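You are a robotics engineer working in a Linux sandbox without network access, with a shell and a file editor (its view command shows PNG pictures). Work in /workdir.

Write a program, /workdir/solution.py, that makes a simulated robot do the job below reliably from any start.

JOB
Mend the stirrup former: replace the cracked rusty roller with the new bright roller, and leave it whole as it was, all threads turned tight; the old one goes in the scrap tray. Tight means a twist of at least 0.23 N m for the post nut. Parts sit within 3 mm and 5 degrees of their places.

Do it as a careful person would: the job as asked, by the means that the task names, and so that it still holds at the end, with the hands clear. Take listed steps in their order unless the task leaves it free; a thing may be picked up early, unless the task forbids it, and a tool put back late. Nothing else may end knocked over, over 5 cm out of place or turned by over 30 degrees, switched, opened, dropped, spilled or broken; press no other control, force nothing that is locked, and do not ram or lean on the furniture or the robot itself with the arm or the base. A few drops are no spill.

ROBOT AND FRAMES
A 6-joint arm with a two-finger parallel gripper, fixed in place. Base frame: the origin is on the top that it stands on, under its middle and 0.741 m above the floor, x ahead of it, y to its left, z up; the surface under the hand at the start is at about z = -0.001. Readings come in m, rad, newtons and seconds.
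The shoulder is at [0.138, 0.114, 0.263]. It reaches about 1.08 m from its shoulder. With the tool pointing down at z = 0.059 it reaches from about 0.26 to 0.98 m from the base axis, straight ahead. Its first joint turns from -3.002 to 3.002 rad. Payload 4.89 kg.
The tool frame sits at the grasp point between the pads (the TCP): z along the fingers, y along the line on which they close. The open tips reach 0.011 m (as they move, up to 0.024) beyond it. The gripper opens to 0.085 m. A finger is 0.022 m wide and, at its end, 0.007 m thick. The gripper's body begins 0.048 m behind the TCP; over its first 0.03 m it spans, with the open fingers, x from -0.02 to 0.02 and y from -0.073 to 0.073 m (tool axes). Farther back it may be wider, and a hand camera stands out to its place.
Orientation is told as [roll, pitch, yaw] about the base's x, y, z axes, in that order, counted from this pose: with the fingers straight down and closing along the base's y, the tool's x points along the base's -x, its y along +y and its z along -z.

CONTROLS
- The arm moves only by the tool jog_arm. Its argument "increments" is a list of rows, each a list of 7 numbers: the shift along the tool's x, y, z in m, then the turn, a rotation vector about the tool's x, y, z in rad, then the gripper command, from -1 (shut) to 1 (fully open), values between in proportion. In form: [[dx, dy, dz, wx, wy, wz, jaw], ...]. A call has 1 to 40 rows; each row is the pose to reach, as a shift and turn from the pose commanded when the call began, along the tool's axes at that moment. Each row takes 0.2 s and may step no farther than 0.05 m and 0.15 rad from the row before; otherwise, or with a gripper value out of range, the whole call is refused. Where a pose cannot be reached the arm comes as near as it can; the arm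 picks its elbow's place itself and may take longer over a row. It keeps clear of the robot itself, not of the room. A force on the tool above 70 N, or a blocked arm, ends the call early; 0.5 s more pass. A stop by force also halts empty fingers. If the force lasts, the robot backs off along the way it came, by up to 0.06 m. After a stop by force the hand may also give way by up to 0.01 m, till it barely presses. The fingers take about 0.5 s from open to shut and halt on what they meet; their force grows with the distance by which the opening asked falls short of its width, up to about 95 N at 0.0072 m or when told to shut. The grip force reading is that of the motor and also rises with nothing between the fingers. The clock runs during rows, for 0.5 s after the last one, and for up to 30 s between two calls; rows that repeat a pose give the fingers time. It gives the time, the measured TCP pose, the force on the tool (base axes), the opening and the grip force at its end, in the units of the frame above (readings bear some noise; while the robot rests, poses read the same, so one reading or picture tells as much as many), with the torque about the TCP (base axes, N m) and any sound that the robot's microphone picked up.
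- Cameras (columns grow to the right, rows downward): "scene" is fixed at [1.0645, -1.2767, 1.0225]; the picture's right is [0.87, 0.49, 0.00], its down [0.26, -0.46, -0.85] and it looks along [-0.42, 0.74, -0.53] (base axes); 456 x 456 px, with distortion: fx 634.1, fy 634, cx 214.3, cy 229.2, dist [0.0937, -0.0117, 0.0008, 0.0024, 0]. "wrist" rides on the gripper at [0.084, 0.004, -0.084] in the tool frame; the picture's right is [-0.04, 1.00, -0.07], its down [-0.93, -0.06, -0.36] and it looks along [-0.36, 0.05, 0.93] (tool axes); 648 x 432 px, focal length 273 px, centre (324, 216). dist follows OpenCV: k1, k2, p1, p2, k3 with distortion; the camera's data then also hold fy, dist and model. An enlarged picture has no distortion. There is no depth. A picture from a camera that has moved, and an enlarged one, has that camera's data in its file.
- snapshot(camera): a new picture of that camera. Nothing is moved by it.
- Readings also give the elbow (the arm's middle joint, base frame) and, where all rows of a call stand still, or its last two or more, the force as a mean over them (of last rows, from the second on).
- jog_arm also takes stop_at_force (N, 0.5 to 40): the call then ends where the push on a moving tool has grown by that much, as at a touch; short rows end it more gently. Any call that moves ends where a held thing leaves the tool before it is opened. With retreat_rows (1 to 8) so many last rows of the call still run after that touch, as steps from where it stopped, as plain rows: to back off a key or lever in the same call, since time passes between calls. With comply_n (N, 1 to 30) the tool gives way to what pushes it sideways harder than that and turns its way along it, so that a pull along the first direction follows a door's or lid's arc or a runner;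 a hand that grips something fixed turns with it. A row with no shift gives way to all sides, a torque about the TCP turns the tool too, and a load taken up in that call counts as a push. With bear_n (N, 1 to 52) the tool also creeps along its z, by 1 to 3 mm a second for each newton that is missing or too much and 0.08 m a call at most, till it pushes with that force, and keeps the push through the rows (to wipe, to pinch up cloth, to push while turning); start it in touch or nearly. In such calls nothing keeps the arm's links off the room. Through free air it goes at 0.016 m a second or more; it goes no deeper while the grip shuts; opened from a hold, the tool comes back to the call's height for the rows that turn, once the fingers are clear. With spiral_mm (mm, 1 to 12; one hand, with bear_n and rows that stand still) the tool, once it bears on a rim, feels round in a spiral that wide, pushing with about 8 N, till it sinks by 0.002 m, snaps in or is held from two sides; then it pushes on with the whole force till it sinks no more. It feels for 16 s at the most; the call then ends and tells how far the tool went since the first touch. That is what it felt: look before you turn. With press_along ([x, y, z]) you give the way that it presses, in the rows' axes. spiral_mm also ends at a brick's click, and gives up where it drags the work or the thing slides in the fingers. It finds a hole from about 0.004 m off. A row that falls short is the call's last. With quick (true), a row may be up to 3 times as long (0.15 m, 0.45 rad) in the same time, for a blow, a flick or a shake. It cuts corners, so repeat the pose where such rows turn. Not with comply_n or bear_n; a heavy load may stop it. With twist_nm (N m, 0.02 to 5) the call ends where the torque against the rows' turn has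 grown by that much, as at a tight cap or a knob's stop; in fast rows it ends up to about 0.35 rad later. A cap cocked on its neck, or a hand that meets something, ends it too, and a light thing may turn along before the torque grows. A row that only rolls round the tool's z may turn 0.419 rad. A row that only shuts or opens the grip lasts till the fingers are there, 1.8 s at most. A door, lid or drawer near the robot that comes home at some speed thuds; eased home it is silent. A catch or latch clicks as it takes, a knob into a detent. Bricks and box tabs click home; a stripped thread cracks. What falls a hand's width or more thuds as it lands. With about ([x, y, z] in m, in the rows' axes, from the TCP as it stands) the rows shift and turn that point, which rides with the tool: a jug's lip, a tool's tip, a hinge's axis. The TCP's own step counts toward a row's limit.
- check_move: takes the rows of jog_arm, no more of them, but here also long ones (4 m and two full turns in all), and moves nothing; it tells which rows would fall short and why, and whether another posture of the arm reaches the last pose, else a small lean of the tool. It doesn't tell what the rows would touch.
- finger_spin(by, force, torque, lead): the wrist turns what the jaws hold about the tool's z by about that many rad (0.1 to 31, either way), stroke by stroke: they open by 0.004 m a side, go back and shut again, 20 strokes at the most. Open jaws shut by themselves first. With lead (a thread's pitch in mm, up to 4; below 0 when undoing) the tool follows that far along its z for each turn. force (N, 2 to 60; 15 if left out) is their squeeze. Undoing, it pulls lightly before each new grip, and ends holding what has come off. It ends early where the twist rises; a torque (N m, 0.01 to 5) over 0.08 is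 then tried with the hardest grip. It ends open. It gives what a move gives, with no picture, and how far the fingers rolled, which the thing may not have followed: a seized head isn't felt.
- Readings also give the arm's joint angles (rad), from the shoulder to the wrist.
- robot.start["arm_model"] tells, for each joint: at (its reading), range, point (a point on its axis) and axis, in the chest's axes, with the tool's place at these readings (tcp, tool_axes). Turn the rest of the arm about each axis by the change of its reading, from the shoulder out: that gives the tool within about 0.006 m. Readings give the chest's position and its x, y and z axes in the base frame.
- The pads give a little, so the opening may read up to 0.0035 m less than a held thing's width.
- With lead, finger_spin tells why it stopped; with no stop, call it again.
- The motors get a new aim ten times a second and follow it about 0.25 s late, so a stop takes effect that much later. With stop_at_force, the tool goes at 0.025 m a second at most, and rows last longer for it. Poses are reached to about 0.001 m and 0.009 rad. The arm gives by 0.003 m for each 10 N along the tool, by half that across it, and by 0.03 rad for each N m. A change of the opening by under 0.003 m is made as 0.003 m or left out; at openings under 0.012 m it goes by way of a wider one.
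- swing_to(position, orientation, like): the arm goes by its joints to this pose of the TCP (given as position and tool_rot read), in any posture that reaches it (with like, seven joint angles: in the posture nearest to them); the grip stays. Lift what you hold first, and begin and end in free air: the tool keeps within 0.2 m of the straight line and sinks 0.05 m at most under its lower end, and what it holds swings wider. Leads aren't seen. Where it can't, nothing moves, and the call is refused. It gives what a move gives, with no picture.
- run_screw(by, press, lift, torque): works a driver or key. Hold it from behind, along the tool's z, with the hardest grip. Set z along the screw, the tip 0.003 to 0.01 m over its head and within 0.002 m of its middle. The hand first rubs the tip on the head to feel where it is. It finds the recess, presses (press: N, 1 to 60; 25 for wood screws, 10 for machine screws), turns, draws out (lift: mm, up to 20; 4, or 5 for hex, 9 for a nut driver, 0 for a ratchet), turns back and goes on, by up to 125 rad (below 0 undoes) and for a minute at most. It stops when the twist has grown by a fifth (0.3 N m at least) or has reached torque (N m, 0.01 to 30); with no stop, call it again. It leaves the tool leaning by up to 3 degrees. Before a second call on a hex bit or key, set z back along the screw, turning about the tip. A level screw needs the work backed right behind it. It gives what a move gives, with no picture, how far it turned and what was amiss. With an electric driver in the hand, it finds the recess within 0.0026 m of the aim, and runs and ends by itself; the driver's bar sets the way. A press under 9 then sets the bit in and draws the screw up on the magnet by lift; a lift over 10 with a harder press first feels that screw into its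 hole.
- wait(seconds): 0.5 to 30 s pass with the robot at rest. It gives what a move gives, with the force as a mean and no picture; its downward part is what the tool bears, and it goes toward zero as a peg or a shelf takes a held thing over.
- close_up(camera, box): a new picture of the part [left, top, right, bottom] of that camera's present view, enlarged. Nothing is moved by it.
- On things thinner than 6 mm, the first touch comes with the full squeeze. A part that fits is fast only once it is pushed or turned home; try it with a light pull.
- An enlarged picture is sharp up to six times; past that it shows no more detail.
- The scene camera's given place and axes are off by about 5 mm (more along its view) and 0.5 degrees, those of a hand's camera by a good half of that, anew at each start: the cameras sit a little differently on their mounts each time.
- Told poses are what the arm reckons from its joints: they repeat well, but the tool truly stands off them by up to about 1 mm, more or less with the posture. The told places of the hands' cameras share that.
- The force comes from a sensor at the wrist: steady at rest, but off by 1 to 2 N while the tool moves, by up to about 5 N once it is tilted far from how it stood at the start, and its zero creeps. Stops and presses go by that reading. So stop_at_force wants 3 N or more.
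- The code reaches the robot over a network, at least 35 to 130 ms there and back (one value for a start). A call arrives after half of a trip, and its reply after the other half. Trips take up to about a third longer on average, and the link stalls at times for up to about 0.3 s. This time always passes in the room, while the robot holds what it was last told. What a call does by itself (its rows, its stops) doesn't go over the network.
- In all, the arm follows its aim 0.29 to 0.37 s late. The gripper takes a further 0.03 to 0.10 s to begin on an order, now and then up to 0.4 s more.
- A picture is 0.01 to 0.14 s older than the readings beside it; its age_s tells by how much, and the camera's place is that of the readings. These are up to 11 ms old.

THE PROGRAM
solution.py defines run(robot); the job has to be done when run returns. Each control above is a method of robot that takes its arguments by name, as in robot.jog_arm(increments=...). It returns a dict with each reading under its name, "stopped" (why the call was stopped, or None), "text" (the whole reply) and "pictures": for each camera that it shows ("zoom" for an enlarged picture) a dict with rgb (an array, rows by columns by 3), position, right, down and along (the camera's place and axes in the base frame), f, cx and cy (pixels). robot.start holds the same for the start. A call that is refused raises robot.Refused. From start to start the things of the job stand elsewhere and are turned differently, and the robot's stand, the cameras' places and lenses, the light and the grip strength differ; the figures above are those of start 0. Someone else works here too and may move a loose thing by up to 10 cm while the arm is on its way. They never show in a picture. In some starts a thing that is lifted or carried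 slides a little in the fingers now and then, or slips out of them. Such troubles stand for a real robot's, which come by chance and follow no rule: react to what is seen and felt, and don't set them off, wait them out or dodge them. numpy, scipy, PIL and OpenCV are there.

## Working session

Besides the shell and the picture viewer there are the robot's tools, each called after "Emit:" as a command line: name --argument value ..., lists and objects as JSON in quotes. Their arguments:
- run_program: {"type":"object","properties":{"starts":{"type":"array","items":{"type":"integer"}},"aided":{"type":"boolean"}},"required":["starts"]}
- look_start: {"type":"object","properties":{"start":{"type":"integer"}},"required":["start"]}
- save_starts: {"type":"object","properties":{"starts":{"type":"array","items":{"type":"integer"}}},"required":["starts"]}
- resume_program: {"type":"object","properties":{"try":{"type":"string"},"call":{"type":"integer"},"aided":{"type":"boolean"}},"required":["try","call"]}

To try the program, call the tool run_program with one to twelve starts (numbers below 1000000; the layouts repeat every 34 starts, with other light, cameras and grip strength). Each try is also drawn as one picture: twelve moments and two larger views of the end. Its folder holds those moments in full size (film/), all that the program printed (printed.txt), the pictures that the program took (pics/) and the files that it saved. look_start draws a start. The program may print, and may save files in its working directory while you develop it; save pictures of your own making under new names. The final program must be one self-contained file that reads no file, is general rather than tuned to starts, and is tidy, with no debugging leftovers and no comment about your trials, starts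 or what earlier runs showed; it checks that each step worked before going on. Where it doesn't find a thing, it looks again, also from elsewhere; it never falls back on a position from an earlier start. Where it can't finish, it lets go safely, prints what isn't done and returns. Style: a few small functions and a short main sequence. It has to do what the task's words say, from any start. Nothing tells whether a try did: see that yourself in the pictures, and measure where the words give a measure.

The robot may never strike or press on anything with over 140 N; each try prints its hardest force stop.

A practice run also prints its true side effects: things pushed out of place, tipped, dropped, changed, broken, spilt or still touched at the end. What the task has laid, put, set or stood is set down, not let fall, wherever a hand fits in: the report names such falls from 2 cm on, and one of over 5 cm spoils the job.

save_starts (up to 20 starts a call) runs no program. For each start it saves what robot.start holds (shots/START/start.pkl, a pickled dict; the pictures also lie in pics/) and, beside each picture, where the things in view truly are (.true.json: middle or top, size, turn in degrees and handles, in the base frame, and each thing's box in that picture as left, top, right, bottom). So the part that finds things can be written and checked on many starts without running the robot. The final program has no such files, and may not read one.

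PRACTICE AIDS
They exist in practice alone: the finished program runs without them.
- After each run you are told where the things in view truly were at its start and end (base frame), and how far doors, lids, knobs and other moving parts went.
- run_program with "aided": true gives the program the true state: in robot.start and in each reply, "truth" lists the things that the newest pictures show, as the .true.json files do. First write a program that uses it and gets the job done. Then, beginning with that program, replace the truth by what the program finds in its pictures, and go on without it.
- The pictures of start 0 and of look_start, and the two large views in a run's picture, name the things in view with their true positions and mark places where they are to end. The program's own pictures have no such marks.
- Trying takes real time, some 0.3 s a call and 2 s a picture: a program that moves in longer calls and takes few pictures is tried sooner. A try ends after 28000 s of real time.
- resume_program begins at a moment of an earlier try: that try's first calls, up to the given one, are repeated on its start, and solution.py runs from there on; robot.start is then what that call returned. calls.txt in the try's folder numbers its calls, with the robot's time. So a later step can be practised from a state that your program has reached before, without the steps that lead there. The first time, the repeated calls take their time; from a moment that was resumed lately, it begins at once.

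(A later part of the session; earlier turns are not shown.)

```bash
cd /workdir && cut -c1-250 runs/021_start8/log.txt | grep -v "close_up" | awk '/loosen_nut/{f=1} f' | head -150
```

```text
> loosen_nut
49 jog_arm 4 rows [-0.15, -0.0425, 0.0001, -0.0, 0.0006, -0.0011, -0.3882] -> t 65.1 p [0.4032, -0.1439, 0.327] r [0.002, 0.003, 0.724] F [0.3, 0.1, 0.1] T [-0.03, 0.05, 0.0] w 0.026 g 0.0 
50 jog_arm 4 rows [-0.0001, -0.0001, 0.1379, 0.0, 0.0, 0.0, -0.3882] -> t 66.6 p [0.4042, -0.1445, 0.1894] r [0.0, -0.002, 0.724] F [0.1, 0.2, 0.6] T [-0.06, 0.03, 0.01] w 0.026 g 0.1 
  GLIMPSE nut half 0.025 [0.68 0.3  0.26] [0.68 0.48 0.39] 1 err [-0.75 -0.5   2.61] tilt 0.0 (true 0) warm -0.05 0.3s
52 jog_arm 3 rows [0.0011, 0.0916, 0.0, -0.0, -0.0001, 0.0009, -0.3882] -> t 68.4 p [0.3423, -0.0766, 0.1894] r [-0.004, -0.002, 0.724] F [0.3, 0.1, 0.1] T [-0.04, 0.05, 0.01] w 0.026 g 0.1 
53 jog_arm 2 rows [0.0, 0.0, 0.0701, 0.0, 0.0, 0.0, -0.3882] -> t 69.5 p [0.3421, -0.0759, 0.1192] r [0.002, 0.0, 0.724] F [0.4, 0.4, 0.7] T [-0.08, 0.07, 0.01] w 0.026 g 0.0 
  EXAMINE nut low True score 0.66 err [-0.78  0.98  0.08] tilt 0.5 (true 0)
> twist_nut 0.5
> straddle nut
55 jog_arm 1 rows [-0.0009, 0.001, 0.0, 0.0, 0.0003, 0.0018, -0.2706] -> t 71.3 p [0.3421, -0.075, 0.1195] r [0.0, -0.002, 0.724] F [0.5, 0.4, 0.8] T [-0.07, 0.09, 0.01] w 0.0309 g 0.0 
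56 jog_arm 3 rows [-0.0, -0.0, 0.0136, 0.0, 0.0, 0.0, -0.2706] 5 -> t 72.6 p [0.3424, -0.075, 0.1057] r [0.0, -0.002, 0.724] F [0.2, 0.4, 0.6] T [-0.09, 0.04, 0.02] w 0.0309 g 0.0 
57 jog_arm 9 rows [0.0, 0.0, 0.016, 0.0, 0.0, 0.0, -0.2706] 5 -> t 75.2 p [0.3422, -0.075, 0.0899] r [0.0, -0.002, 0.724] F [0.2, 0.5, 0.6] T [-0.08, 0.03, 0.02] w 0.0309 g 0.1 
58 jog_arm 1 rows [0.0, 0.0, 0.0, 0.0, 0.0, 0.0, -1.0] -> t 76.3 p [0.3424, -0.0752, 0.09] r [0.0, 0.0, 0.719] F [-0.5, 1.3, 2.6] T [-0.26, -0.09, 0.06] w 0.0168 g 29.2 
59 jog_arm 20 rows [0.0, 0.0, 0.0, -0.0004, 0.0, -0.5, -1.0] 2.0 -> t 81.0 p [0.3424, -0.0751, 0.0899] r [-0.002, 0.0, 1.204] F [0.5, 0.5, 0.7] T [-0.07, 0.04, -0.41] w 0.0195 g 29.5 
  TWIST (0.5, 2.0) False 0.0195
60 jog_arm 1 rows [0.0, 0.0, 0.0, 0.0, 0.0, 0.0, -0.2118] -> t 82.2 p [0.3423, -0.0751, 0.0898] r [-0.002, 0.0, 1.218] F [0.1, 0.5, 0.6] T [-0.06, 0.03, 0.01] w 0.0332 g 0.0 
61 jog_arm 4 rows [-0.0, 0.0, -0.0993, 0.0, 0.0, 0.0, -0.2118] -> t 83.7 p [0.3424, -0.0748, 0.1891] r [-0.003, 0.0, 1.218] F [0.5, 0.2, -0.2] T [-0.05, 0.11, 0.02] w 0.0336 g 0.1 
62 jog_arm 4 rows [0.0442, -0.0814, 0.0, 0.0001, 0.0004, 0.4967, -0.2118] -> t 85.2 p [0.4037, -0.1447, 0.1885] r [0.007, 0.002, 0.723] F [0.1, 0.5, 0.1] T [-0.07, 0.03, 0.03] w 0.0336 g 0.1 
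  GLIMPSE nut half 0.025 [0.7  0.3  0.28] [0.7  0.4  0.39] 1 err [-0.8  -0.73  2.92] tilt 0.0 (true 0) warm -0.06 0.3s
64 jog_arm 3 rows [0.0011, 0.0915, 0.0, -0.0, -0.0004, 0.0003, -0.2118] -> t 87.0 p [0.3422, -0.0765, 0.1886] r [0.0, 0.0, 0.723] F [0.7, 0.2, 0.1] T [-0.07, 0.09, 0.04] w 0.0336 g 0.1 
65 jog_arm 2 rows [0.0, -0.0, 0.0698, 0.0, 0.0, 0.0, -0.2118] -> t 88.1 p [0.3418, -0.0764, 0.1194] r [0.003, 0.002, 0.722] F [0.3, 0.3, 0.6] T [-0.05, 0.06, 0.03] w 0.0332 g 0.1 
  EXAMINE nut low True score 0.66 err [-0.81  1.22 -0.16] tilt 0.6 (true 0)
> use_spanner
> search spanner
67 jog_arm 7 rows [0.0001, 0.0, -0.2079, 0.0, 0.0, 0.0, -0.2118] -> t 90.4 p [0.3417, -0.0765, 0.3274] r [0.002, 0.0, 0.722] F [0.3, 0.4, -0.2] T [-0.09, 0.05, 0.03] w 0.0336 g 0.0 
68 jog_arm 7 rows [-0.0612, -0.2488, 0.0001, -0.0, -0.0003, 0.0004, -0.2118] -> t 92.6 p [0.5527, -0.2229, 0.3259] r [0.005, 0.002, 0.722] F [0.2, 1.1, 0.7] T [-0.17, 0.05, 0.02] w 0.0332 g 0.0 
  GLIMPSE spanner half 0.1 [0.39 0.25 0.19] [0.39 0.28 0.23] 1 err [ 0.85  3.94 -2.15] tilt 0.0 (true 2) warm 0.09 0.7s
70 jog_arm 6 rows [-0.0221, -0.2072, -0.0002, -0.0, -0.0004, 0.0001, -0.2118] -> t 95.3 p [0.7062, -0.364, 0.3269] r [0.005, 0.002, 0.722] F [0.0, 0.6, 0.0] T [-0.12, -0.01, 0.0] w 0.0336 g 0.1 
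  GLIMPSE spanner half 0.025 [0.51 0.27 0.24] [0.51 0.28 0.25] 1 err [0.14 0.68 2.38] tilt 0.0 (true 2) warm 0.11 0.6s
72 jog_arm 4 rows [0.0027, 0.1566, -0.0, -0.0, -0.0004, 0.0001, -0.2118] -> t 97.5 p [0.6001, -0.2478, 0.3273] r [0.0, 0.0, 0.723] F [0.8, 0.5, 0.1] T [-0.07, 0.13, 0.03] w 0.0336 g 0.0 
  EXAMINE spanner high True score 0.40 err [0.08 1.46 1.21] tilt 2.5 (true 2)
74 jog_arm 3 rows [-0.0005, -0.0922, 0.0, 0.0, 0.0, 0.0003, -0.2118] -> t 99.1 p [0.6621, -0.3168, 0.3268] r [0.005, 0.002, 0.723] F [0.0, 0.2, 0.1] T [-0.06, 0.0, 0.03] w 0.0336 g 0.1 
75 jog_arm 4 rows [0.0, 0.0, 0.138, 0.0, 0.0, 0.0, -0.2118] -> t 100.6 p [0.6623, -0.317, 0.1887] r [0.003, 0.0, 0.723] F [0.1, 0.4, 0.5] T [-0.09, 0.02, 0.01] w 0.0332 g 0.0 
  GLIMPSE spanner half 0.025 [0.46 0.28 0.25] [0.45 0.31 0.3 ] 1 err [ 0.44 -0.72  2.56] tilt 0.0 (true 2) warm 0.08 0.6s
77 jog_arm 3 rows [0.0012, 0.0909, 0.0, -0.0, -0.0003, 0.0006, -0.2118] -> t 102.7 p [0.6013, -0.2492, 0.1889] r [0.0, 0.0, 0.723] F [0.4, 0.5, -0.1] T [-0.09, 0.06, 0.02] w 0.0336 g 0.1 
78 jog_arm 1 rows [0.0001, 0.0, 0.0069, 0.0, 0.0, 0.0, -0.2118] -> t 103.6 p [0.6013, -0.2491, 0.182] r [0.003, 0.0, 0.723] F [0.0, 0.2, 0.5] T [-0.08, 0.04, 0.01] w 0.0332 g 0.1 
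  EXAMINE spanner low True score 0.45 err [-0.01  1.02  0.95] tilt 1.5 (true 2)
> straddle spanner
80 jog_arm 11 rows [-0.0007, 0.0016, 0.0, 0.0, 0.0, -1.4047, -0.2235] -> t 106.7 p [0.6006, -0.2481, 0.1821] r [0.002, -0.004, 2.122] F [0.3, 0.3, 0.0] T [-0.07, 0.08, 0.02] w 0.0336 g 0.1 
81 jog_arm 2 rows [-0.0, 0.0, 0.0631, 0.0, 0.0, 0.0, -0.2235] -> t 107.8 p [0.6008, -0.2472, 0.1191] r [0.002, -0.004, 2.12] F [0.3, 0.5, 0.6] T [-0.1, 0.06, 0.03] w 0.0332 g 0.0 
82 jog_arm 13 rows [0.0002, 0.0001, 0.0632, 0.0, 0.0, 0.0, -0.2235] 5 -> t 111.2 p [0.601, -0.2474, 0.056] r [0.002, -0.002, 2.12] F [0.4, 0.2, 0.5] T [-0.06, 0.06, 0.01] w 0.0332 g 0.1 
83 jog_arm 9 rows [0.0, 0.0002, 0.017, 0.0, 0.0, 0.0, -0.2235] 5 -> t 113.7 p [0.6004, -0.2476, 0.0387] r [0.002, -0.004, 2.12] F [0.6, 0.3, 0.7] T [-0.07, 0.09, 0.02] w 0.0332 g 0.0 
84 jog_arm 1 rows [0.0, 0.0, 0.0, 0.0, 0.0, 0.0, -1.0] -> t 114.8 p [0.6016, -0.2487, 0.0437] r [0.002, 0.004, 2.12] F [1.3, 0.6, 10.5] T [-0.21, 0.14, 0.01] w 0.0067 g 29.5 
  JAW []
PRINT Setback: the spanner was not gripped.
85 jog_arm 1 rows [0.0, 0.0, 0.0, 0.0, 0.0, 0.0, -0.5129] -> t 117.3 p [0.6018, -0.249, 0.0461] r [0.007, 0.007, 2.122] F [0.6, 0.4, -0.2] T [-0.06, 0.12, 0.04] w 0.0208 g 0.1 
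> loosen_nut
86 jog_arm 5 rows [0.001, 0.0, -0.1429, 0.0, 0.0, 0.0, -0.5129] -> t 119.1 p [0.6006, -0.2491, 0.1823] r [0.004, 0.0, 2.122] F [0.6, 0.3, -0.5] T [-0.09, 0.11, 0.0] w 0.0208 g 0.1 
87 jog_arm 11 rows [-0.1925, 0.1131, -0.0067, 0.0, 0.0, 1.4006, -0.5129] -> t 122.0 p [0.4033, -0.1447, 0.1881] r [-0.005, -0.002, 0.724] F [0.4, 0.1, 0.1] T [-0.05, 0.09, 0.03] w 0.0208 g 0.1 
  GLIMPSE nut half 0.025 [0.68 0.29 0.27] [0.68 0.4  0.39] 1 err [-0.83 -0.56  2.63] tilt 0.0 (true 0) warm -0.05 0.3s
89 jog_arm 3 rows [0.0011, 0.0914, -0.0, 0.0, 0.0004, 0.0005, -0.5129] -> t 123.7 p [0.3413, -0.0768, 0.1882] r [-0.003, -0.002, 0.726] F [0.9, 0.0, 0.0] T [-0.01, 0.12, 0.0] w 0.0208 g 0.1 
90 jog_arm 2 rows [-0.0001, -0.0001, 0.0697, 0.0, 0.0, 0.0, -0.5129] -> t 124.8 p [0.3418, -0.0762, 0.1186] r [0.004, 0.0, 0.726] F [0.4, 0.6, 0.8] T [-0.12, 0.07, 0.02] w 0.0208 g 0.1 
  EXAMINE nut low True score 0.67 err [-0.82  0.69  0.63] tilt 0.5 (true 0)
> twist_nut 0.5
> straddle nut
92 jog_arm 1 rows [-0.0008, 0.0008, -0.0001, 0.0, 0.0003, 0.0023, -0.2706] -> t 126.6 p [0.3419, -0.0762, 0.1186] r [0.002, 0.0, 0.726] F [0.2, 0.6, 0.4] T [-0.11, 0.06, 0.02] w 0.0309 g 0.2 
93 jog_arm 3 rows [-0.0002, 0.0001, 0.0129, 0.0, 0.0, 0.0, -0.2706] 5 -> t 128.0 p [0.3418, -0.0755, 0.1057] r [0.002, 0.0, 0.726] F [0.4, 0.6, 0.6] T [-0.1, 0.07, 0.02] w 0.0309 g 0.0 
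94 jog_arm 8 rows [-0.0001, -0.0, 0.0159, 0.0, 0.0, 0.0, -0.2706] 5 -> t 130.3 p [0.342, -0.0757, 0.0902] r [0.002, 0.0, 0.726] F [0.6, 0.5, 0.7] T [-0.09, 0.09, 0.02] w 0.0309 g 0.0 
95 jog_arm 1 rows [0.0, 0.0, 0.0, 0.0, 0.0, 0.0, -1.0] -> t 131.4 p [0.3419, -0.0757, 0.0902] r [0.001, 0.0, 0.723] F [-0.5, 1.3, 2.8] T [-0.22, 0.12, 0.01] w 0.0168 g 30.0 
96 jog_arm 20 rows [0.0, 0.0, 0.0, 0.0, 0.0, -0.5, -1.0] 2.0 -> t 136.2 p [0.342, -0.0761, 0.0901] r [0.0, 0.0, 1.208] F [0.3, 0.5, 1.6] T [-0.08, 0.12, -0.39] w 0.0195 g 29.8 
  TWIST (0.5, 2.0) False 0.0195
97 jog_arm 1 rows [0.0, 0.0, 0.0, 0.0, 0.0, 0.0, -0.2118] -> t 137.3 p [0.342, -0.075, 0.09] r [0.0, 0.0, 1.218] F [0.4, 0.2, 0.4] T [-0.07, 0.08, 0.05] w 0.0332 g 0.1 
98 jog_arm 4 rows [0.0, 0.0, -0.0989, 0.0, 0.0, 0.0, -0.2118] -> t 138.8 p [0.3418, -0.0754, 0.1889] r [0.0, 0.001, 1.218] F [0.5, 0.6, -0.2] T [-0.12, 0.08, -0.01] w 0.0336 g 0.1 
99 jog_arm 4 rows [0.0441, -0.0816, -0.0, -0.0, -0.0002, 0.498, -0.2118] -> t 140.3 p [0.4038, -0.1452, 0.1887] r [0.002, -0.005, 0.723] F [-0.2, 0.9, 0.0] T [-0.15, -0.03, 0.02] w 0.0332 g 0.1 
  GLIMPSE nut half 0.025 [0.69 0.3  0.26] [0.69 0.41 0.39] 1 err [-0.81 -0.71  2.75] tilt 0.0 (true 0) warm -0.05 0.3s
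101 jog_arm 3 rows [0.0009, 0.0917, -0.0, 0.0, 0.001, 0.0003, -0.2118] -> t 142.1 p [0.3423, -0.077, 0.1886] r [0.0, 0.0, 0.722] F [0.6, 0.2, 0.1] T [-0.06, 0.11, 0.03] w 0.0332 g 0.0 
102 jog_arm 2 rows [-0.0, 0.0001, 0.0699, 0.0, 0.0, 0.0, -0.2118] -> t 143.2 p [0.3429, -0.077, 0.1189] r [0.003, 0.002, 0.723] F [0.3, 0.8, 0.6] T [-0.14, 0.08, 0.03] w 0.0332 g 0.0 
  EXAMINE nut low True score 0.66 err [-0.77  1.25 -0.05] tilt 0.8 (true 0)
> use_spanner
104 jog_arm 3 rows [0.0, 0.0, -0.07, 0.0, 0.0, 0.0, -0.2118] -> t 144.7 p [0.3426, -0.0767, 0.1889] r [0.001, 0.0, 0.723] F [0.6, 0.3, -0.6] T [-0.07, 0.09, -0.01] w 0.0336 g 0.0 
105 jog_arm 10 rows [-0.0805, -0.3916, -0.0, -0.0, -0.0003, 0.0007, -0.2118] -> t 147.4 p [0.6622, -0.317, 0.1882] r [0.007, 0.002, 0.722] F [0.2, 0.8, 0.3] T [-0.13, 0.06, 0.0] w 0.0332 g 0.0 
  GLIMPSE spanner half 0.025 [0.47 0.31 0.18] [0.44 0.3  0.24] 2 err [ 0.99 -1.23  2.31] tilt 0.0 (true 2) warm 0.07 0.6s
107 jog_arm 3 rows [0.0046, 0.0893, 0.0, -0.0, -0.0004, 0.0001, -0.2118] -> t 149.4 p [0.5994, -0.2528, 0.1885] r [0.0, 0.0, 0.722] F [0.5, -0.1, 0.4] T [0.0, 0.07, 0.01] w 0.0332 g 0.1 
108 jog_arm 1 rows [0.0001, -0.0001, 0.0067, 0.0, 0.0, 0.0, -0.2118] -> t 150.4 p [0.5995, -0.2529, 0.1823] r [0.003, 0.002, 0.722] F [0.2, 0.4, 0.6] T [-0.09, 0.04, 0.04] w 0.0332 g 0.0 
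  EXAMINE spanner low True score 0.43 err [0.37 0.43 1.54] tilt 2.3 (true 2)
> straddle spanner
110 jog_arm 11 rows [-0.0005, 0.0016, -0.0, 0.0003, -0.0003, -1.3882, -0.2235] -> t 153.5 p [0.5989, -0.2518, 0.1822] r [0.002, 0.0, 2.115] F [0.5, 0.6, 0.4] T [-0.1, 0.07, 0.02] w 0.0336 g 0.1 
111 jog_arm 2 rows [-0.0, 0.0, 0.0631, 0.0, 0.0, 0.0, -0.2235] -> t 154.6 p [0.5991, -0.2515, 0.1192] r [0.002, -0.001, 2.114] F [0.1, 0.6, 0.9] T [-0.1, 0.04, 0.01] w 0.0332 g 0.0 
112 jog_arm 13 rows [0.0, 0.0001, 0.0626, 0.0, 0.0, 0.0, -0.2235] 5 -> t 158.0 p [0.5989, -0.2516, 0.0561] r [0.002, 0.0, 2.114] F [0.3, 0.5, 0.6] T [-0.1, 0.06, 0.01] w 0.0332 g 0.1 
113 jog_arm 9 rows [-0.0, 0.0001, 0.0169, 0.0, 0.0, 0.0, -0.2235] 5 -> t 160.5 p [0.5989, -0.2516, 0.0396] r [0.002, 0.0, 2.114] F [0.1, 0.6, 0.5] T [-0.12, 0.02, 0.04] w 0.0332 g 0.0 
114 jog_arm 1 rows [0.0, 0.0, 0.0, 0.0, 0.0, 0.0, -1.0] -> t 161.6 p [0.6003, -0.2525, 0.044] r [0.004, 0.005, 2.115] F [1.6, 0.5, 9.1] T [-0.17, 0.12, 0.04] w 0.0053 g 29.3 
  JAW []
PRINT Setback: the spanner was not gripped.
115 jog_arm 1 rows [0.0, 0.0, 0.0, 0.0, 0.0, 0.0, -0.5459] -> t 164.2 p [0.6006, -0.2527, 0.047] r [0.007, 0.009, 2.115] F [0.6, 0.7, 0.1] T [-0.11, 0.09, 0.01] w 0.0189 g 0.1 
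> loosen_nut
116 jog_arm 5 rows [0.0013, 0.0, -0.142, 0.0, 0.0, 0.0, -0.5459] -> t 165.9 p [0.599, -0.2529, 0.1813] r [-0.004, -0.004, 2.107] F [0.3, 0.3, -0.3] T [-0.07, 0.04, 0.0] w 0.0189 g 0.1 
117 jog_arm 11 rows [-0.1932, 0.1127, -0.0069, 0.0028, 0.0033, 1.3856, -0.5459] -> t 168.9 p [0.4032, -0.1456, 0.1879] r [-0.005, 0.002, 0.728] F [0.9, 0.4, 0.3] T [-0.1, 0.13, 0.02] w 0.0189 g 0.1 
  GLIMPSE nut half 0.025 [0.67 0.28 0.26] [0.67 0.4  0.38] 1 err [-0.86 -0.64  3.12] tilt 0.0 (true 0) warm -0.05 0.3s
119 jog_arm 3 rows [0.001, 0.0915, 0.0, -0.0, -0.0004, 0.0013, -0.5459] -> t 170.6 p [0.3419, -0.0776, 0.1881] r [-0.005, 0.002, 0.729] F [0.8, 0.2, 0.0] T [-0.08, 0.12, -0.01] w 0.0189 g 0.0 
120 jog_arm 2 rows [-0.0002, 0.0001, 0.0696, 0.0, 0.0, 0.0, -0.5459] -> t 171.8 p [0.3419, -0.0768, 0.1187] r [-0.002, 0.002, 0.73] F [0.3, 0.5, 0.3] T [-0.12, 0.07, 0.0] w 0.0189 g 0.1 
  EXAMINE nut low True score 0.64 err [-0.83  0.99  0.43] tilt 0.4 (true 0)
> twist_nut 0.5
> straddle nut
122 jog_arm 1 rows [-0.0012, 0.0012, -0.0001, -0.0, -0.0007, 0.0004, -0.2706] -> t 173.5 p [0.3418, -0.0759, 0.1187] r [-0.004, 0.001, 0.721] F [0.4, 0.3, 0.1] T [-0.07, 0.08, 0.01] w 0.0309 g 0.0 
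123 jog_arm 3 rows [-0.0002, 0.0001, 0.0131, 0.0, 0.0, 0.0, -0.2706] 5 -> t 174.9 p [0.3424, -0.0756, 0.1053] r [-0.004, 0.001, 0.721] F [0.1, 0.3, 0.5] T [-0.07, 0.02, 0.0] w 0.0309 g 0.1 
124 jog_arm 8 rows [-0.0, 0.0001, 0.0159, 0.0, 0.0, 0.0, -0.2706] 5 -> t 177.2 p [0.3422, -0.0755, 0.0895] r [-0.004, 0.001, 0.721] F [0.4, 0.4, 0.4] T [-0.08, 0.09, 0.01] w 0.0309 g 0.1 
125 jog_arm 1 rows [0.0, 0.0, 0.0, 0.0, 0.0, 0.0, -1.0] -> t 178.3 p [0.3421, -0.0755, 0.0896] r [-0.004, 0.001, 0.721] F [0.5, 0.3, 0.2] T [-0.17, -0.01, 0.13] w 0.0168 g 29.8 
126 jog_arm 20 rows [0.0, 0.0, 0.0, 0.0003, 0.0, -0.5, -1.0] 2.0 -> t 183.1 p [0.3421, -0.0759, 0.0895] r [-0.003, 0.004, 1.211] F [1.9, -2.4, 0.2] T [-0.16, 0.18, -0.38] w 0.0195 g 29.8 
  TWIST (0.5, 2.0) False 0.0195
127 jog_arm 1 rows [0.0, 0.0, 0.0, 0.0, 0.0, 0.0, -0.2118] -> t 184.2 p [0.3421, -0.0759, 0.0895] r [-0.004, 0.004, 1.222] F [0.6, 0.5, 0.3] T [-0.1, 0.11, 0.01] w 0.0332 g 0.0 
128 jog_arm 4 rows [0.0002, 0.0, -0.0993, 0.0, 0.0, 0.0, -0.2118] -> t 185.7 p [0.3415, -0.0754, 0.1892] r [-0.005, 0.004, 1.222] F [0.3, 0.6, -0.7] T [-0.12, 0.07, 0.02] w 0.0336 g 0.1 
129 jog_arm 4 rows [0.0439, -0.0814, 0.0001, -0.0006, -0.0022, 0.4993, -0.2118] -> t 187.2 p [0.4034, -0.1445, 0.1888] r [0.002, -0.003, 0.724] F [0.1, 0.8, 0.0] T [-0.17, 0.0, 0.01] w 0.0332 g 0.1 
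  GLIMPSE nut half 0.025 [0.7  0.26 0.24] [0.7  0.41 0.4 ] 1 err [-0.71 -0.7   2.83] tilt 0.0 (true 0) warm -0.05 0.3s
131 jog_arm 3 rows [0.001, 0.0913, -0.0, 0.0, 0.0006, 0.0005, -0.2118] -> t 189.0 p [0.3425, -0.0765, 0.1889] r [-0.003, -0.004, 0.726] F [0.6, 0.1, 0.6] T [-0.03, 0.09, 0.0] w 0.0336 g 0.0 
132 jog_arm 2 rows [0.0001, -0.0, 0.07, 0.0, 0.0, 0.0, -0.2118] -> t 190.1 p [0.3425, -0.0767, 0.119] r [0.002, -0.004, 0.726] F [0.4, 0.2, 0.5] T [-0.06, 0.05, 0.0] w 0.0332 g 0.0 
  EXAMINE nut low True score 0.66 err [-0.67  1.38 -0.26] tilt 0.9 (true 0)
> use_spanner
134 jog_arm 3 rows [-0.0001, 0.0, -0.07, 0.0, 0.0, 0.0, -0.2118] -> t 191.7 p [0.3425, -0.0765, 0.1887] r [-0.002, -0.003, 0.726] F [0.6, 0.5, -0.1] T [-0.09, 0.1, 0.01] w 0.0336 g 0.1 
135 jog_arm 11 rows [-0.076, -0.3936, 0.0001, 0.0, 0.0018, 0.0023, -0.2118] -> t 194.6 p [0.66, -0.3214, 0.19] r [0.004, -0.003, 0.726] F [0.0, 0.7, 0.2] T [-0.15, 0.03, 0.0] w 0.0332 g 0.1 
  GLIMPSE spanner half 0.025 [0.46 0.3  0.16] [0.45 0.3  0.28] 2 err [ 1.08 -1.07  2.86] tilt 0.0 (true 2) warm 0.08 0.6s
137 jog_arm 3 rows [0.0035, 0.0896, -0.0, 0.0, 0.0006, 0.0009, -0.2118] -> t 196.8 p [0.5975, -0.2564, 0.1898] r [-0.002, 0.002, 0.719] F [0.8, 0.0, 0.4] T [-0.04, 0.12, 0.02] w 0.0336 g 0.1 
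138 jog_arm 1 rows [-0.0001, -0.0001, 0.0073, 0.0, 0.0, 0.0, -0.2118] -> t 197.8 p [0.5983, -0.2562, 0.1824] r [-0.004, 0.0, 0.721] F [0.4, 0.4, 0.7] T [-0.1, 0.06, 0.0] w 0.0332 g 0.1 
  EXAMINE spanner low True score 0.44 err [0.42 0.61 1.88] tilt 1.2 (true 2)
> straddle spanner
140 jog_arm 11 rows [-0.0006, 0.0017, -0.0, 0.0002, -0.0003, -1.3802, -0.2235] -> t 200.9 p [0.5978, -0.2542, 0.1825] r [-0.002, 0.004, 2.101] F [0.2, 0.6, 0.0] T [-0.1, 0.03, -0.01] w 0.0336 g 0.1 
141 jog_arm 2 rows [-0.0, 0.0001, 0.0632, 0.0, 0.0, 0.0, -0.2235] -> t 202.0 p [0.5973, -0.2546, 0.1192] r [-0.002, 0.004, 2.1] F [0.2, 0.5, 0.8] T [-0.11, 0.05, 0.02] w 0.0332 g 0.0 
142 jog_arm 13 rows [-0.0001, -0.0, 0.0623, 0.0, 0.0, 0.0, -0.2235] 5 -> t 205.3 p [0.5977, -0.2547, 0.0575] r [-0.002, 0.004, 2.1] F [0.4, 0.3, 0.7] T [-0.06, 0.07, 0.02] w 0.0332 g 0.1 
143 jog_arm 9 rows [-0.0001, 0.0, 0.0172, 0.0, 0.0, 0.0, -0.2235] 5 -> t 207.9 p [0.5978, -0.255, 0.0396] r [-0.002, 0.004, 2.1] F [0.3, 0.5, 0.4] T [-0.09, 0.05, 0.0] w 0.0332 g 0.1 
144 jog_arm 1 rows [0.0, 0.0, 0.0, 0.0, 0.0, 0.0, -1.0] -> t 209.0 p [0.5986, -0.2555, 0.0444] r [0.0, 0.009, 2.099] F [0.5, 1.2, 10.7] T [-0.21, 0.16, 0.01] w 0.0057 g 29.5 
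  JAW []
PRINT Setback: the spanner was not gripped.
145 jog_arm 1 rows [0.0, 0.0, 0.0, 0.0, 0.0, 0.0, -0.5365] -> t 211.5 p [0.5992, -0.2561, 0.0463] r [0.002, 0.011, 2.099] F [0.6, 0.5, 0.1] T [-0.12, 0.1, 0.01] w 0.0199 g 0.1 
> loosen_nut
146 jog_arm 5 rows [0.0016, 0.0, -0.1427, 0.0, 0.0, 0.0, -0.5365] -> t 213.2 p [0.5975, -0.2561, 0.1828] r [-0.002, 0.004, 2.1] F [0.6, 0.7, -0.3] T [-0.13, 0.12, 0.01] w 0.0199 g 0.1 
147 jog_arm 11 rows [-0.1945, 0.1109, -0.007, -0.0028, -0.0033, 1.3786, -0.5365] -> t 216.2 p [0.4037, -0.1442, 0.1886] r [-0.003, -0.004, 0.721] F [0.6, 0.5, 0.2] T [-0.08, 0.09, 0.01] w 0.0199 g 0.0 
  GLIMPSE nut half 0.025 [0.69 0.29 0.27] [0.69 0.44 0.41] 1 err [-0.71 -0.66  2.99] tilt 0.0 (true 0) warm -0.05 0.3s
149 jog_arm 3 rows [0.0014, 0.0912, -0.0, -0.0, 0.0008, -0.0001, -0.5365] -> t 217.9 p [0.3429, -0.0763, 0.1888] r [-0.002, -0.004, 0.721] F [0.9, 0.2, 0.2] T [-0.06, 0.12, -0.01] w 0.0199 g 0.0 
150 jog_arm 2 rows [0.0002, 0.0, 0.0699, 0.0, 0.0, 0.0, -0.5365] -> t 219.0 p [0.3423, -0.0759, 0.1195] r [0.005, -0.002, 0.721] F [0.2, 0.4, 0.4] T [-0.1, 0.02, -0.01] w 0.0199 g 0.2 
  EXAMINE nut low True score 0.65 err [-0.7   1.09  0.13] tilt 0.6 (true 0)
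> twist_nut 0.5
> straddle nut
152 jog_arm 1 rows [-0.0011, 0.0012, 0.0, -0.0, 0.001, -0.0052, -0.2706] -> t 220.2 p [0.3424, -0.0751, 0.1191] r [0.004, -0.004, 0.721] F [0.8, 0.6, 0.5] T [-0.09, 0.12, -0.01] w 0.0309 g 0.1 
153 jog_arm 3 rows [0.0, 0.0, 0.0135, 0.0, 0.0, 0.0, -0.2706] 5 -> t 221.5 p [0.3431, -0.075, 0.1059] r [0.004, -0.004, 0.721] F [0.2, 0.5, 0.7] T [-0.1, 0.02, 0.02] w 0.0309 g 0.1 
154 jog_arm 9 rows [0.0001, 0.0001, 0.0161, 0.0, 0.0, 0.0, -0.2706] 5 -> t 224.0 p [0.3425, -0.0751, 0.0895] r [0.004, -0.004, 0.721] F [0.5, 0.7, 0.8] T [-0.12, 0.09, 0.01] w 0.0309 g 0.0 
155 jog_arm 1 rows [0.0, 0.0, 0.0, 0.0, 0.0, 0.0, -1.0] -> t 225.2 p [0.3425, -0.0751, 0.0896] r [0.004, -0.004, 0.728] F [0.8, -0.4, 0.7] T [-0.06, -0.06, -0.08] w 0.0168 g 29.8 
156 jog_arm 20 rows [0.0, 0.0, 0.0, -0.0012, 0.0, -0.5, -1.0] 2.0 -> t 229.9 p [0.3423, -0.0756, 0.0896] r [0.002, 0.0, 1.218] F [1.3, -0.7, 0.3] T [-0.1, 0.02, -0.39] w 0.0195 g 30.6 
  TWIST (0.5, 2.0) False 0.0195
157 jog_arm 1 rows [0.0, 0.0, 0.0, 0.0, 0.0, 0.0, -0.2118] -> t 231.2 p [0.3423, -0.0744, 0.0898] r [0.002, 0.0, 1.227] F [0.0, 0.6, 0.4] T [-0.12, 0.01, 0.02] w 0.0332 g 0.1 
158 jog_arm 4 rows [-0.0002, 0.0, -0.0994, 0.0, 0.0, 0.0, -0.2118] -> t 232.8 p [0.3428, -0.0747, 0.1892] r [0.0, 0.0, 1.227] F [0.7, 0.5, -0.4] T [-0.11, 0.1, 0.01] w 0.0336 g 0.1 
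159 jog_arm 4 rows [0.0448, -0.0811, -0.0, 0.0003, 0.0012, 0.5032, -0.2118] -> t 234.3 p [0.4044, -0.1447, 0.1885] r [0.003, 0.002, 0.722] F [-0.2, 1.4, -0.2] T [-0.23, -0.02, 0.02] w 0.0332 g 0.0 
  GLIMPSE nut half 0.025 [0.69 0.28 0.28] [0.69 0.4  0.39] 1 err [-0.78 -0.4   2.63] tilt 0.0 (true 0) warm -0.05 0.3s
161 jog_arm 3 rows [0.0011, 0.0918, 0.0, -0.0, -0.0004, 0.0001, -0.2118] -> t 236.0 p [0.3427, -0.0758, 0.1889] r [0.0, -0.002, 0.722] F [1.0, 0.7, 0.4] T [-0.08, 0.15, 0.03] w 0.0332 g 0.0 
162 jog_arm 2 rows [0.0002, -0.0, 0.0699, 0.0, 0.0, 0.0, -0.2118] -> t 237.2 p [0.3419, -0.0763, 0.119] r [0.003, 0.0, 0.723] F [0.3, 0.4, 0.7] T [-0.07, 0.03, 0.01] w 0.0332 g 0.2 
  EXAMINE nut low True score 0.67 err [-0.81  1.21 -0.05] tilt 0.9 (true 0)
> use_spanner
164 jog_arm 3 rows [-0.0, 0.0, -0.07, 0.0, 0.0, 0.0, -0.2118] -> t 238.8 p [0.3418, -0.0763, 0.189] r [0.002, -0.002, 0.723] F [0.3, 0.4, -0.1] T [-0.09, 0.07, 0.03] w 0.0336 g 0.0 
165 jog_arm 11 rows [-0.0737, -0.3953, 0.0001, 0.0, 0.0007, 0.0007, -0.2118] -> t 241.7 p [0.6594, -0.3231, 0.1878] r [0.005, 0.0, 0.723] F [0.0, 0.9, 0.2] T [-0.16, 0.02, 0.02] w 0.0332 g 0.1 
  GLIMPSE spanner half 0.025 [0.45 0.29 0.29] [0.44 0.3  0.25] 1 err [ 0.8  -1.36  2.88] tilt 0.0 (true 2) warm 0.09 0.5s
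167 jog_arm 3 rows [0.0043, 0.0894, 0.0, 0.0, 0.0, 0.0003, -0.2118] -> t 243.7 p [0.5964, -0.2598, 0.1884] r [0.0, -0.002, 0.722] F [0.4, 0.6, 0.2] T [-0.1, 0.05, 0.0] w 0.0336 g 0.0 
168 jog_arm 1 rows [-0.0, -0.0, 0.0066, 0.0, 0.0, 0.0, -0.2118] -> t 244.6 p [0.5964, -0.26, 0.1817] r [0.004, 0.0, 0.722] F [0.6, 0.4, 0.8] T [-0.11, 0.09, 0.04] w 0.0332 g 0.0 
```

View /workdir/runs/021_start8/film.png

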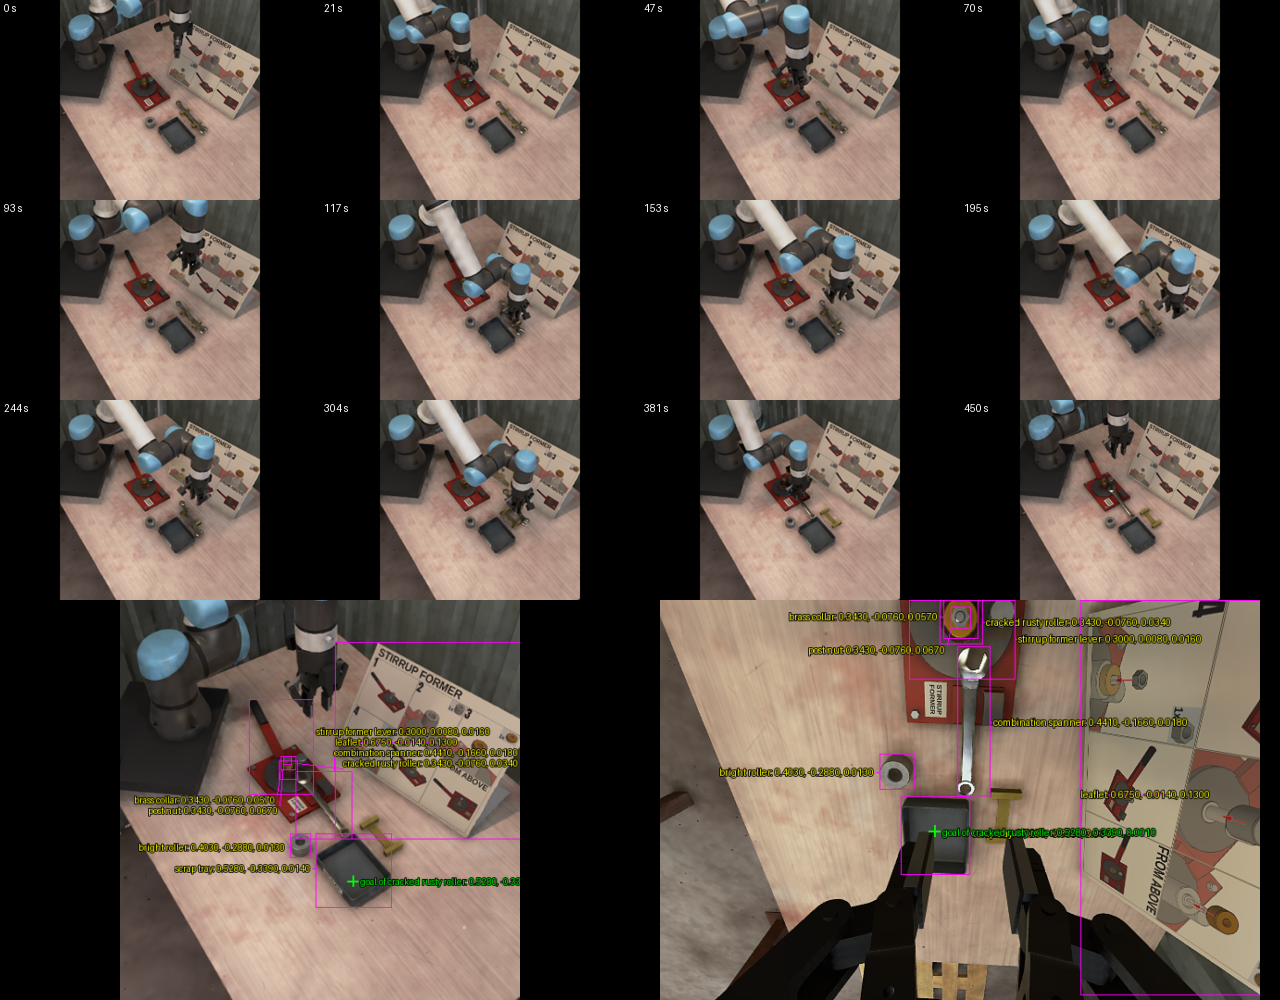

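```bash
cd /workdir && grep -n "spanner\|bite" dev/main_v1.py | head -40; grep -n -A8 "straddle spanner\|take spanner" runs/019_start8/log.txt runs/018_*/log.txt 2>/dev/null | cut -c1-260 | head -40; cut -c1-250 runs/021_start8/log.txt | grep -v "close_up" | awk '/straddle spanner/{n++} n>=5' | head -60
```

```text
98:JAW_SEAT, JAW_AXES = np.array([0.0713, 0.0007, 0]), turn(0.28)      # the open jaw, from where the spanner is held
393:        self.spanner = Thing("spanner", SPANNER, swivels(72) + swivels(72, axes=turn(np.pi, X)), width=0.019)
422:        things = self.former, self.tray, self.spanner, self.old, self.new, self.collar, self.nut
520:                levels = [0.013] if thing is self.spanner else [0] if thing is self.tray else [0, 0.025, 0.055]
559:        if thing is self.spanner:
664:        """Spin the nut off; if it is too tight for the fingers, start it with the spanner."""
667:            self.persist(self.locate, self.spanner, tries=2)
668:            rest = self.spanner.place, self.spanner.axes
670:                self.persist(self.use_spanner)
672:                self.persist(self.return_spanner, *rest)
673:            raise Setback("the nut needed the spanner")
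676:    def use_spanner(self):
679:        self.take(self.spanner)
680:        flipped = turn(np.pi, X) if self.spanner.axes[2, 2] < 0 else np.eye(3)
692:            place = hand.at - Z * (tip_reach(self.spanner.width) - BITE)
696:                raise Setback("the spanner's jaw was not seen")
709:    def return_spanner(self, place, axes):
710:        self.take(self.spanner)
711:        self.put(self.spanner, place, axes)
713:        self.confirm(self.spanner, place, 0.02)
> straddle spanner
200 jog_arm 11 rows [-0.0001, 0.0002, 0.0, -0.0004, 0.0005, -1.3784, -0.2235] -> t 294.0 p [0.6107, -0.2521, 0.1818] r [0.004, -0.004, 2.101] F [0.2, 0.4, 0.6] T [-0.08, 0.03, -0.01] w 0.0336 g 0.0 
201 jog_arm 2 rows [-0.0, 0.0, 0.063, 0.0, 0.0, 0.0, -0.2235] -> t 295.1 p [0.6102, -0.2523, 0.119] r [0.003, -0.005, 2.099] F [0.1, 0.6, 0.3] T [-0.12, 0.01, 0.02] w 0.0332 g 0.0 
202 jog_arm 13 rows [0.0, -0.0001, 0.0626, 0.0, 0.0, 0.0, -0.2235] 5 -> t 298.4 p [0.6103, -0.2519, 0.0563] r [0.003, -0.005, 2.099] F [0.1, 0.4, 0.6] T [-0.11, 0.05, 0.02] w 0.0332 g 0.1 
203 jog_arm 9 rows [0.0, -0.0, 0.017, 0.0, 0.0, 0.0, -0.2235] 5 -> t 301.0 p [0.6102, -0.2521, 0.0386] r [0.003, -0.005, 2.099] F [0.6, 0.7, 0.7] T [-0.11, 0.09, 0.0] w 0.0332 g 0.0 
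204 jog_arm 1 rows [0.0, 0.0, 0.0, 0.0, 0.0, 0.0, -1.0] -> t 302.1 p [0.6102, -0.252, 0.0387] r [0.003, -0.004, 2.099] F [0.3, 0.5, 0.7] T [-0.13, 0.02, 0.03] w 0.0189 g 29.8 
205 jog_arm 7 rows [-0.0002, 0.0, -0.0799, 0.0, 0.0, 0.0, -1.0] -> t 304.2 p [0.6102, -0.252, 0.1193] r [0.003, -0.004, 2.099] F [0.5, 0.6, -1.2] T [-0.12, 0.05, -0.01] w 0.0189 g 29.7 
206 jog_arm 29 rows [-0.1943, 0.1926, 0.0007, -0.0042, 0.0013, -2.5595, -1.0] -> t 310.8 p [0.3461, -0.1805, 0.1187] r [-0.004, -0.007, -1.621] F [0.4, 0.4, -1.3] T [-0.05, 0.07, 0.01] w 0.0189 g 29.6 
208 jog_arm 2 rows [-0.0012, 0.0024, 0.0132, 0.0, -0.0, 0.0112, -1.0] -> t 312.1 p [0.348, -0.1821, 0.1059] r [-0.005, -0.005, -1.637] F [0.4, 0.4, -0.7] T [-0.08, 0.07, 0.02] w 0.0189 g 29.9 
210 jog_arm 2 rows [0.0002, 0.0004, 0.0127, -0.0, 0.0, -0.0072, -1.0] -> t 313.3 p [0.3488, -0.182, 0.0931] r [-0.005, -0.004, -1.628] F [0.1, 0.6, -0.6] T [-0.11, 0.02, 0.02] w 0.0189 g 29.4 
211 jog_arm 39 rows [0.0376, -0.0103, -0.0001, 0.0, 0.0, 0.0, -1.0] 15 -> t 321.9 p [0.3411, -0.1473, 0.0942] r [-0.004, -0.019, -1.632] F [0.9, -13.0, -0.9] T [-0.3, 0.05, -0.08] w 0.0189 g 29.6 
212 jog_arm 20 rows [0.0124, 0.0374, -0.0002, -0.0104, 0.0, -0.5499, -1.0] 35 -> t 326.6 p [0.3794, -0.1372, 0.0943] r [0.007, -0.012, -1.071] F [2.2, -11.8, 0.1] T [-0.15, -0.16, 0.29] w 0.0176 g 30.0 
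213 jog_arm 8 rows [-0.0347, 0.0096, 0.0006, 0.0, 0.0, 0.0, -1.0] -> t 328.8 p [0.403, -0.1598, 0.093] r [0.007, -0.007, -1.079] F [0.0, 1.3, 0.3] T [-0.22, 0.01, 0.01] w 0.0 g 21.4 stopped in row 8: the held thing left the tool; the commanded pose i
  JAW [(np.float64(0.56), np.float64(2.3)), (np.float64(0.6), np.float64(1.7))]
PRINT Setback: the spanner slipped out of the fingers.
214 jog_arm 1 rows [0.0, 0.0, 0.0, 0.0, 0.0, 0.0, -0.6706] -> t 329.9 p [0.4031, -0.16, 0.0928] r [0.007, -0.007, -1.079] F [-0.1, 1.0, 0.3] T [-0.16, 0.0, 0.01] w 0.0141 g 0.0 
> loosen_nut
215 jog_arm 4 rows [-0.0007, 0.0, -0.096, 0.0, 0.0, 0.0, -0.6706] -> t 331.5 p [0.4019, -0.1599, 0.1893] r [0.007, -0.009, -1.079] F [0.5, 0.6, -0.4] T [-0.1, 0.09, -0.02] w 0.0141 g 0.0 
216 jog_arm 14 rows [0.0134, 0.0079, -0.0, -0.0067, 0.0053, -1.8004, -0.6706] -> t 335.0 p [0.4028, -0.1447, 0.1885] r [-0.002, -0.007, 0.721] F [0.4, 0.2, 0.0] T [-0.05, 0.08, 0.0] w 0.0141 g 0.0 
  GLIMPSE nut half 0.025 [0.65 0.27 0.25] [0.65 0.39 0.38] 1 err [-0.75 -0.62  2.97] tilt 0.0 (true 0) warm -0.05 0.3s
218 jog_arm 3 rows [0.0011, 0.0912, -0.0, -0.0, 0.0014, -0.0001, -0.6706] -> t 336.7 p [0.342, -0.0769, 0.1887] r [-0.005, -0.007, 0.719] F [0.5, 0.2, 0.0] T [-0.06, 0.07, 0.02] w 0.0141 g 0.0 
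219 jog_arm 2 rows [0.0, 0.0, 0.0699, 0.0, 0.0, 0.0, -0.6706] -> t 337.9 p [0.3427, -0.0771, 0.1188] r [0.0, -0.007, 0.719] F [0.1, 0.2, 0.5] T [-0.06, 0.02, 0.01] w 0.0141 g 0.1 
  EXAMINE nut low True score 0.62 err [-0.81  1.11  0.06] tilt 0.9 (true 0)
> twist_nut 0.5
> straddle nut
221 jog_arm 4 rows [-0.0011, 0.0015, -0.0, 0.0006, 0.0025, 0.444, -0.2706] -> t 339.6 p [0.3422, -0.075, 0.1185] r [-0.002, -0.005, 0.279] F [0.5, 0.2, 0.3] T [-0.06, 0.09, 0.0] w 0.0309 g 0.1 
222 jog_arm 3 rows [0.0, 0.0, 0.0134, 0.0, 0.0, 0.0, -0.2706] 5 -> t 340.9 p [0.3425, -0.0744, 0.1052] r [-0.002, -0.005, 0.281] F [0.3, 0.4, 0.9] T [-0.12, 0.03, 0.0] w 0.0309 g 0.1 
223 jog_arm 8 rows [0.0001, -0.0001, 0.0159, 0.0, 0.0, 0.0, -0.2706] 5 -> t 343.2 p [0.3425, -0.0748, 0.0894] r [-0.002, -0.005, 0.281] F [0.1, 0.4, 0.6] T [-0.1, 0.01, 0.01] w 0.0309 g 0.2 
224 jog_arm 1 rows [0.0, 0.0, 0.0, 0.0, 0.0, 0.0, -1.0] -> t 344.4 p [0.3426, -0.0751, 0.0894] r [-0.004, -0.005, 0.281] F [0.5, -0.7, 0.7] T [-0.19, -0.03, 0.01] w 0.0168 g 29.9 
225 jog_arm 20 rows [0.0, 0.0, 0.0, -0.0015, -0.0, -0.5, -1.0] 2.0 -> t 349.1 p [0.3425, -0.075, 0.0896] r [-0.003, -0.004, 0.773] F [0.1, 0.2, 0.3] T [-0.05, 0.05, 0.0] w 0.0168 g 30.1 
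  TWIST (0.5, 2.0) True 0.0168
226 jog_arm 1 rows [0.0, 0.0, 0.0, 0.0, 0.0, 0.0, -0.2753] -> t 350.2 p [0.3425, -0.075, 0.0895] r [-0.003, -0.004, 0.773] F [0.2, 0.4, 0.3] T [-0.09, 0.05, 0.01] w 0.0313 g 0.1 
> stow_spanner
227 jog_arm 4 rows [-0.0003, 0.0, -0.0995, 0.0, 0.0, 0.0, -0.2753] -> t 351.8 p [0.3423, -0.0747, 0.1897] r [-0.005, -0.005, 0.773] F [0.3, 0.4, -0.2] T [-0.08, 0.06, 0.0] w 0.0313 g 0.0 
228 jog_arm 5 rows [0.0213, -0.1956, 0.0001, 0.0001, 0.0037, 0.0547, -0.2753] -> t 353.5 p [0.4646, -0.2294, 0.1887] r [0.005, 0.0, 0.721] F [0.1, 0.5, 0.0] T [-0.11, 0.03, 0.04] w 0.0313 g 0.0 
  GLIMPSE spanner half 0.025 [0.29 0.23 0.21] [0.4  0.24 0.22] 1 err [ 1.03 -0.56  3.89] tilt 12.2 (true 171) warm 0.24 0.6s
230 jog_arm 3 rows [-0.0252, 0.0819, 0.0, 0.0, 0.0, -0.0001, -0.2753] -> t 355.5 p [0.4285, -0.1511, 0.1892] r [-0.002, 0.0, 0.721] F [0.4, 0.1, -0.3] T [-0.02, 0.07, -0.01] w 0.0313 g 0.2 
231 jog_arm 1 rows [-0.0001, -0.0001, 0.0069, 0.0, 0.0, 0.0, -0.2753] -> t 356.4 p [0.4287, -0.1514, 0.1816] r [0.002, -0.002, 0.721] F [0.3, 0.7, 0.5] T [-0.11, 0.06, 0.02] w 0.0313 g 0.0 
  EXAMINE spanner low True score 0.37 err [0.69 0.67 4.71] tilt 10.3 (true 171)
> straddle spanner
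233 jog_arm 13 rows [-0.0006, -0.0039, 0.0, 0.0003, 0.0003, 1.5782, -0.2235] -> t 359.9 p [0.432, -0.1541, 0.1819] r [-0.002, 0.0, -0.857] F [0.3, 0.6, 0.3] T [-0.13, 0.07, 0.0] w 0.034 g 0.0 
234 jog_arm 2 rows [0.0, 0.0001, 0.0629, 0.0, 0.0, 0.0, -0.2235] -> t 361.1 p [0.4323, -0.1532, 0.1187] r [-0.004, 0.0, -0.855] F [0.3, 0.2, 0.5] T [-0.07, 0.05, 0.01] w 0.034 g 0.1 
235 jog_arm 12 rows [-0.0001, -0.0001, 0.0574, 0.0, 0.0, 0.0, -0.2235] 5 -> t 364.2 p [0.4322, -0.1537, 0.062] r [-0.002, 0.0, -0.855] F [0.3, 0.4, 0.4] T [-0.1, 0.07, 0.0] w 0.034 g 0.1 
236 jog_arm 9 rows [-0.0, -0.0, 0.0171, 0.0, 0.0, 0.0, -0.2235] 5 -> t 365.2 p [0.4323, -0.1538, 0.0619] r [-0.002, 0.0, -0.855] F [0.5, 0.1, 1.4] T [-0.09, 0.08, 0.0] w 0.034 g 0.0 stopped in row 2: the force on the tool changed by as much as was as
PRINT Setback: the fingers did not get down beside the spanner.
> stow_spanner
237 jog_arm 5 rows [0.0, 0.0, -0.1271, 0.0, 0.0, 0.0, -0.2235] -> t 367.0 p [0.4319, -0.1537, 0.1893] r [-0.002, -0.002, -0.855] F [0.4, 0.6, -0.1] T [-0.12, 0.06, 0.01] w 0.034 g 0.0 
238 jog_arm 13 rows [-0.0876, 0.0004, 0.0001, -0.0003, 0.0003, -1.5764, -0.2235] -> t 370.3 p [0.4902, -0.2198, 0.1887] r [0.004, -0.002, 0.722] F [0.1, 0.9, 0.5] T [-0.17, 0.04, -0.01] w 0.034 g 0.1 
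  GLIMPSE spanner half 0.025 [0.37 0.31 0.26] [0.49 0.32 0.27] 1 err [1.4  0.15 4.11] tilt 12.6 (true 171) warm 0.11 0.6s
240 jog_arm 3 rows [-0.0002, 0.0919, 0.0, 0.0, 0.0004, 0.0001, -0.2235] -> t 372.3 p [0.4293, -0.1505, 0.1886] r [0.0, 0.002, 0.721] F [0.5, 0.5, 0.3] T [-0.11, 0.09, -0.01] w 0.034 g 0.1 
241 jog_arm 1 rows [-0.0, -0.0, 0.0068, 0.0, 0.0, 0.0, -0.2235] -> t 373.2 p [0.4294, -0.1508, 0.1821] r [0.003, 0.004, 0.721] F [0.0, 0.5, 0.6] T [-0.11, 0.02, 0.02] w 0.034 g 0.0 
  EXAMINE spanner low True score 0.48 err [0.8  0.7  4.69] tilt 10.6 (true 171)
> straddle spanner
243 jog_arm 13 rows [0.0, 0.0008, 0.0, -0.0009, -0.0009, 1.5767, -0.2235] -> t 376.8 p [0.4295, -0.1497, 0.1819] r [-0.001, 0.003, -0.854] F [0.4, 0.7, 0.4] T [-0.14, 0.05, -0.01] w 0.034 g 0.1 
244 jog_arm 2 rows [-0.0, -0.0001, 0.063, 0.0, 0.0, 0.0, -0.2235] -> t 377.9 p [0.4288, -0.1499, 0.1193] r [-0.002, 0.005, -0.852] F [0.2, 0.5, 0.5] T [-0.11, 0.04, 0.02] w 0.034 g 0.1 
245 jog_arm 12 rows [-0.0001, 0.0, 0.0575, 0.0, 0.0, 0.0, -0.2235] 5 -> t 381.3 p [0.4289, -0.1499, 0.0617] r [0.0, 0.003, -0.852] F [0.1, 0.3, 1.1] T [-0.07, 0.01, 0.01] w 0.034 g 0.0 stopped in row 12: the force on the tool changed by as much as wa
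PRINT Setback: the fingers did not get down beside the spanner.
> stow_spanner
246 jog_arm 5 rows [0.0004, 0.0, -0.1273, 0.0, 0.0, 0.0, -0.2235] -> t 383.1 p [0.4284, -0.1497, 0.1894] r [0.0, 0.002, -0.852] F [0.3, 0.5, -0.3] T [-0.1, 0.05, 0.0] w 0.034 g 0.0 
247 jog_arm 13 rows [-0.0929, 0.0003, -0.0002, 0.0022, -0.0022, -1.5734, -0.2235] -> t 386.4 p [0.49, -0.2201, 0.1897] r [-0.002, 0.002, 0.722] F [-0.1, 0.8, 0.0] T [-0.17, 0.01, 0.02] w 0.034 g 0.1 
```

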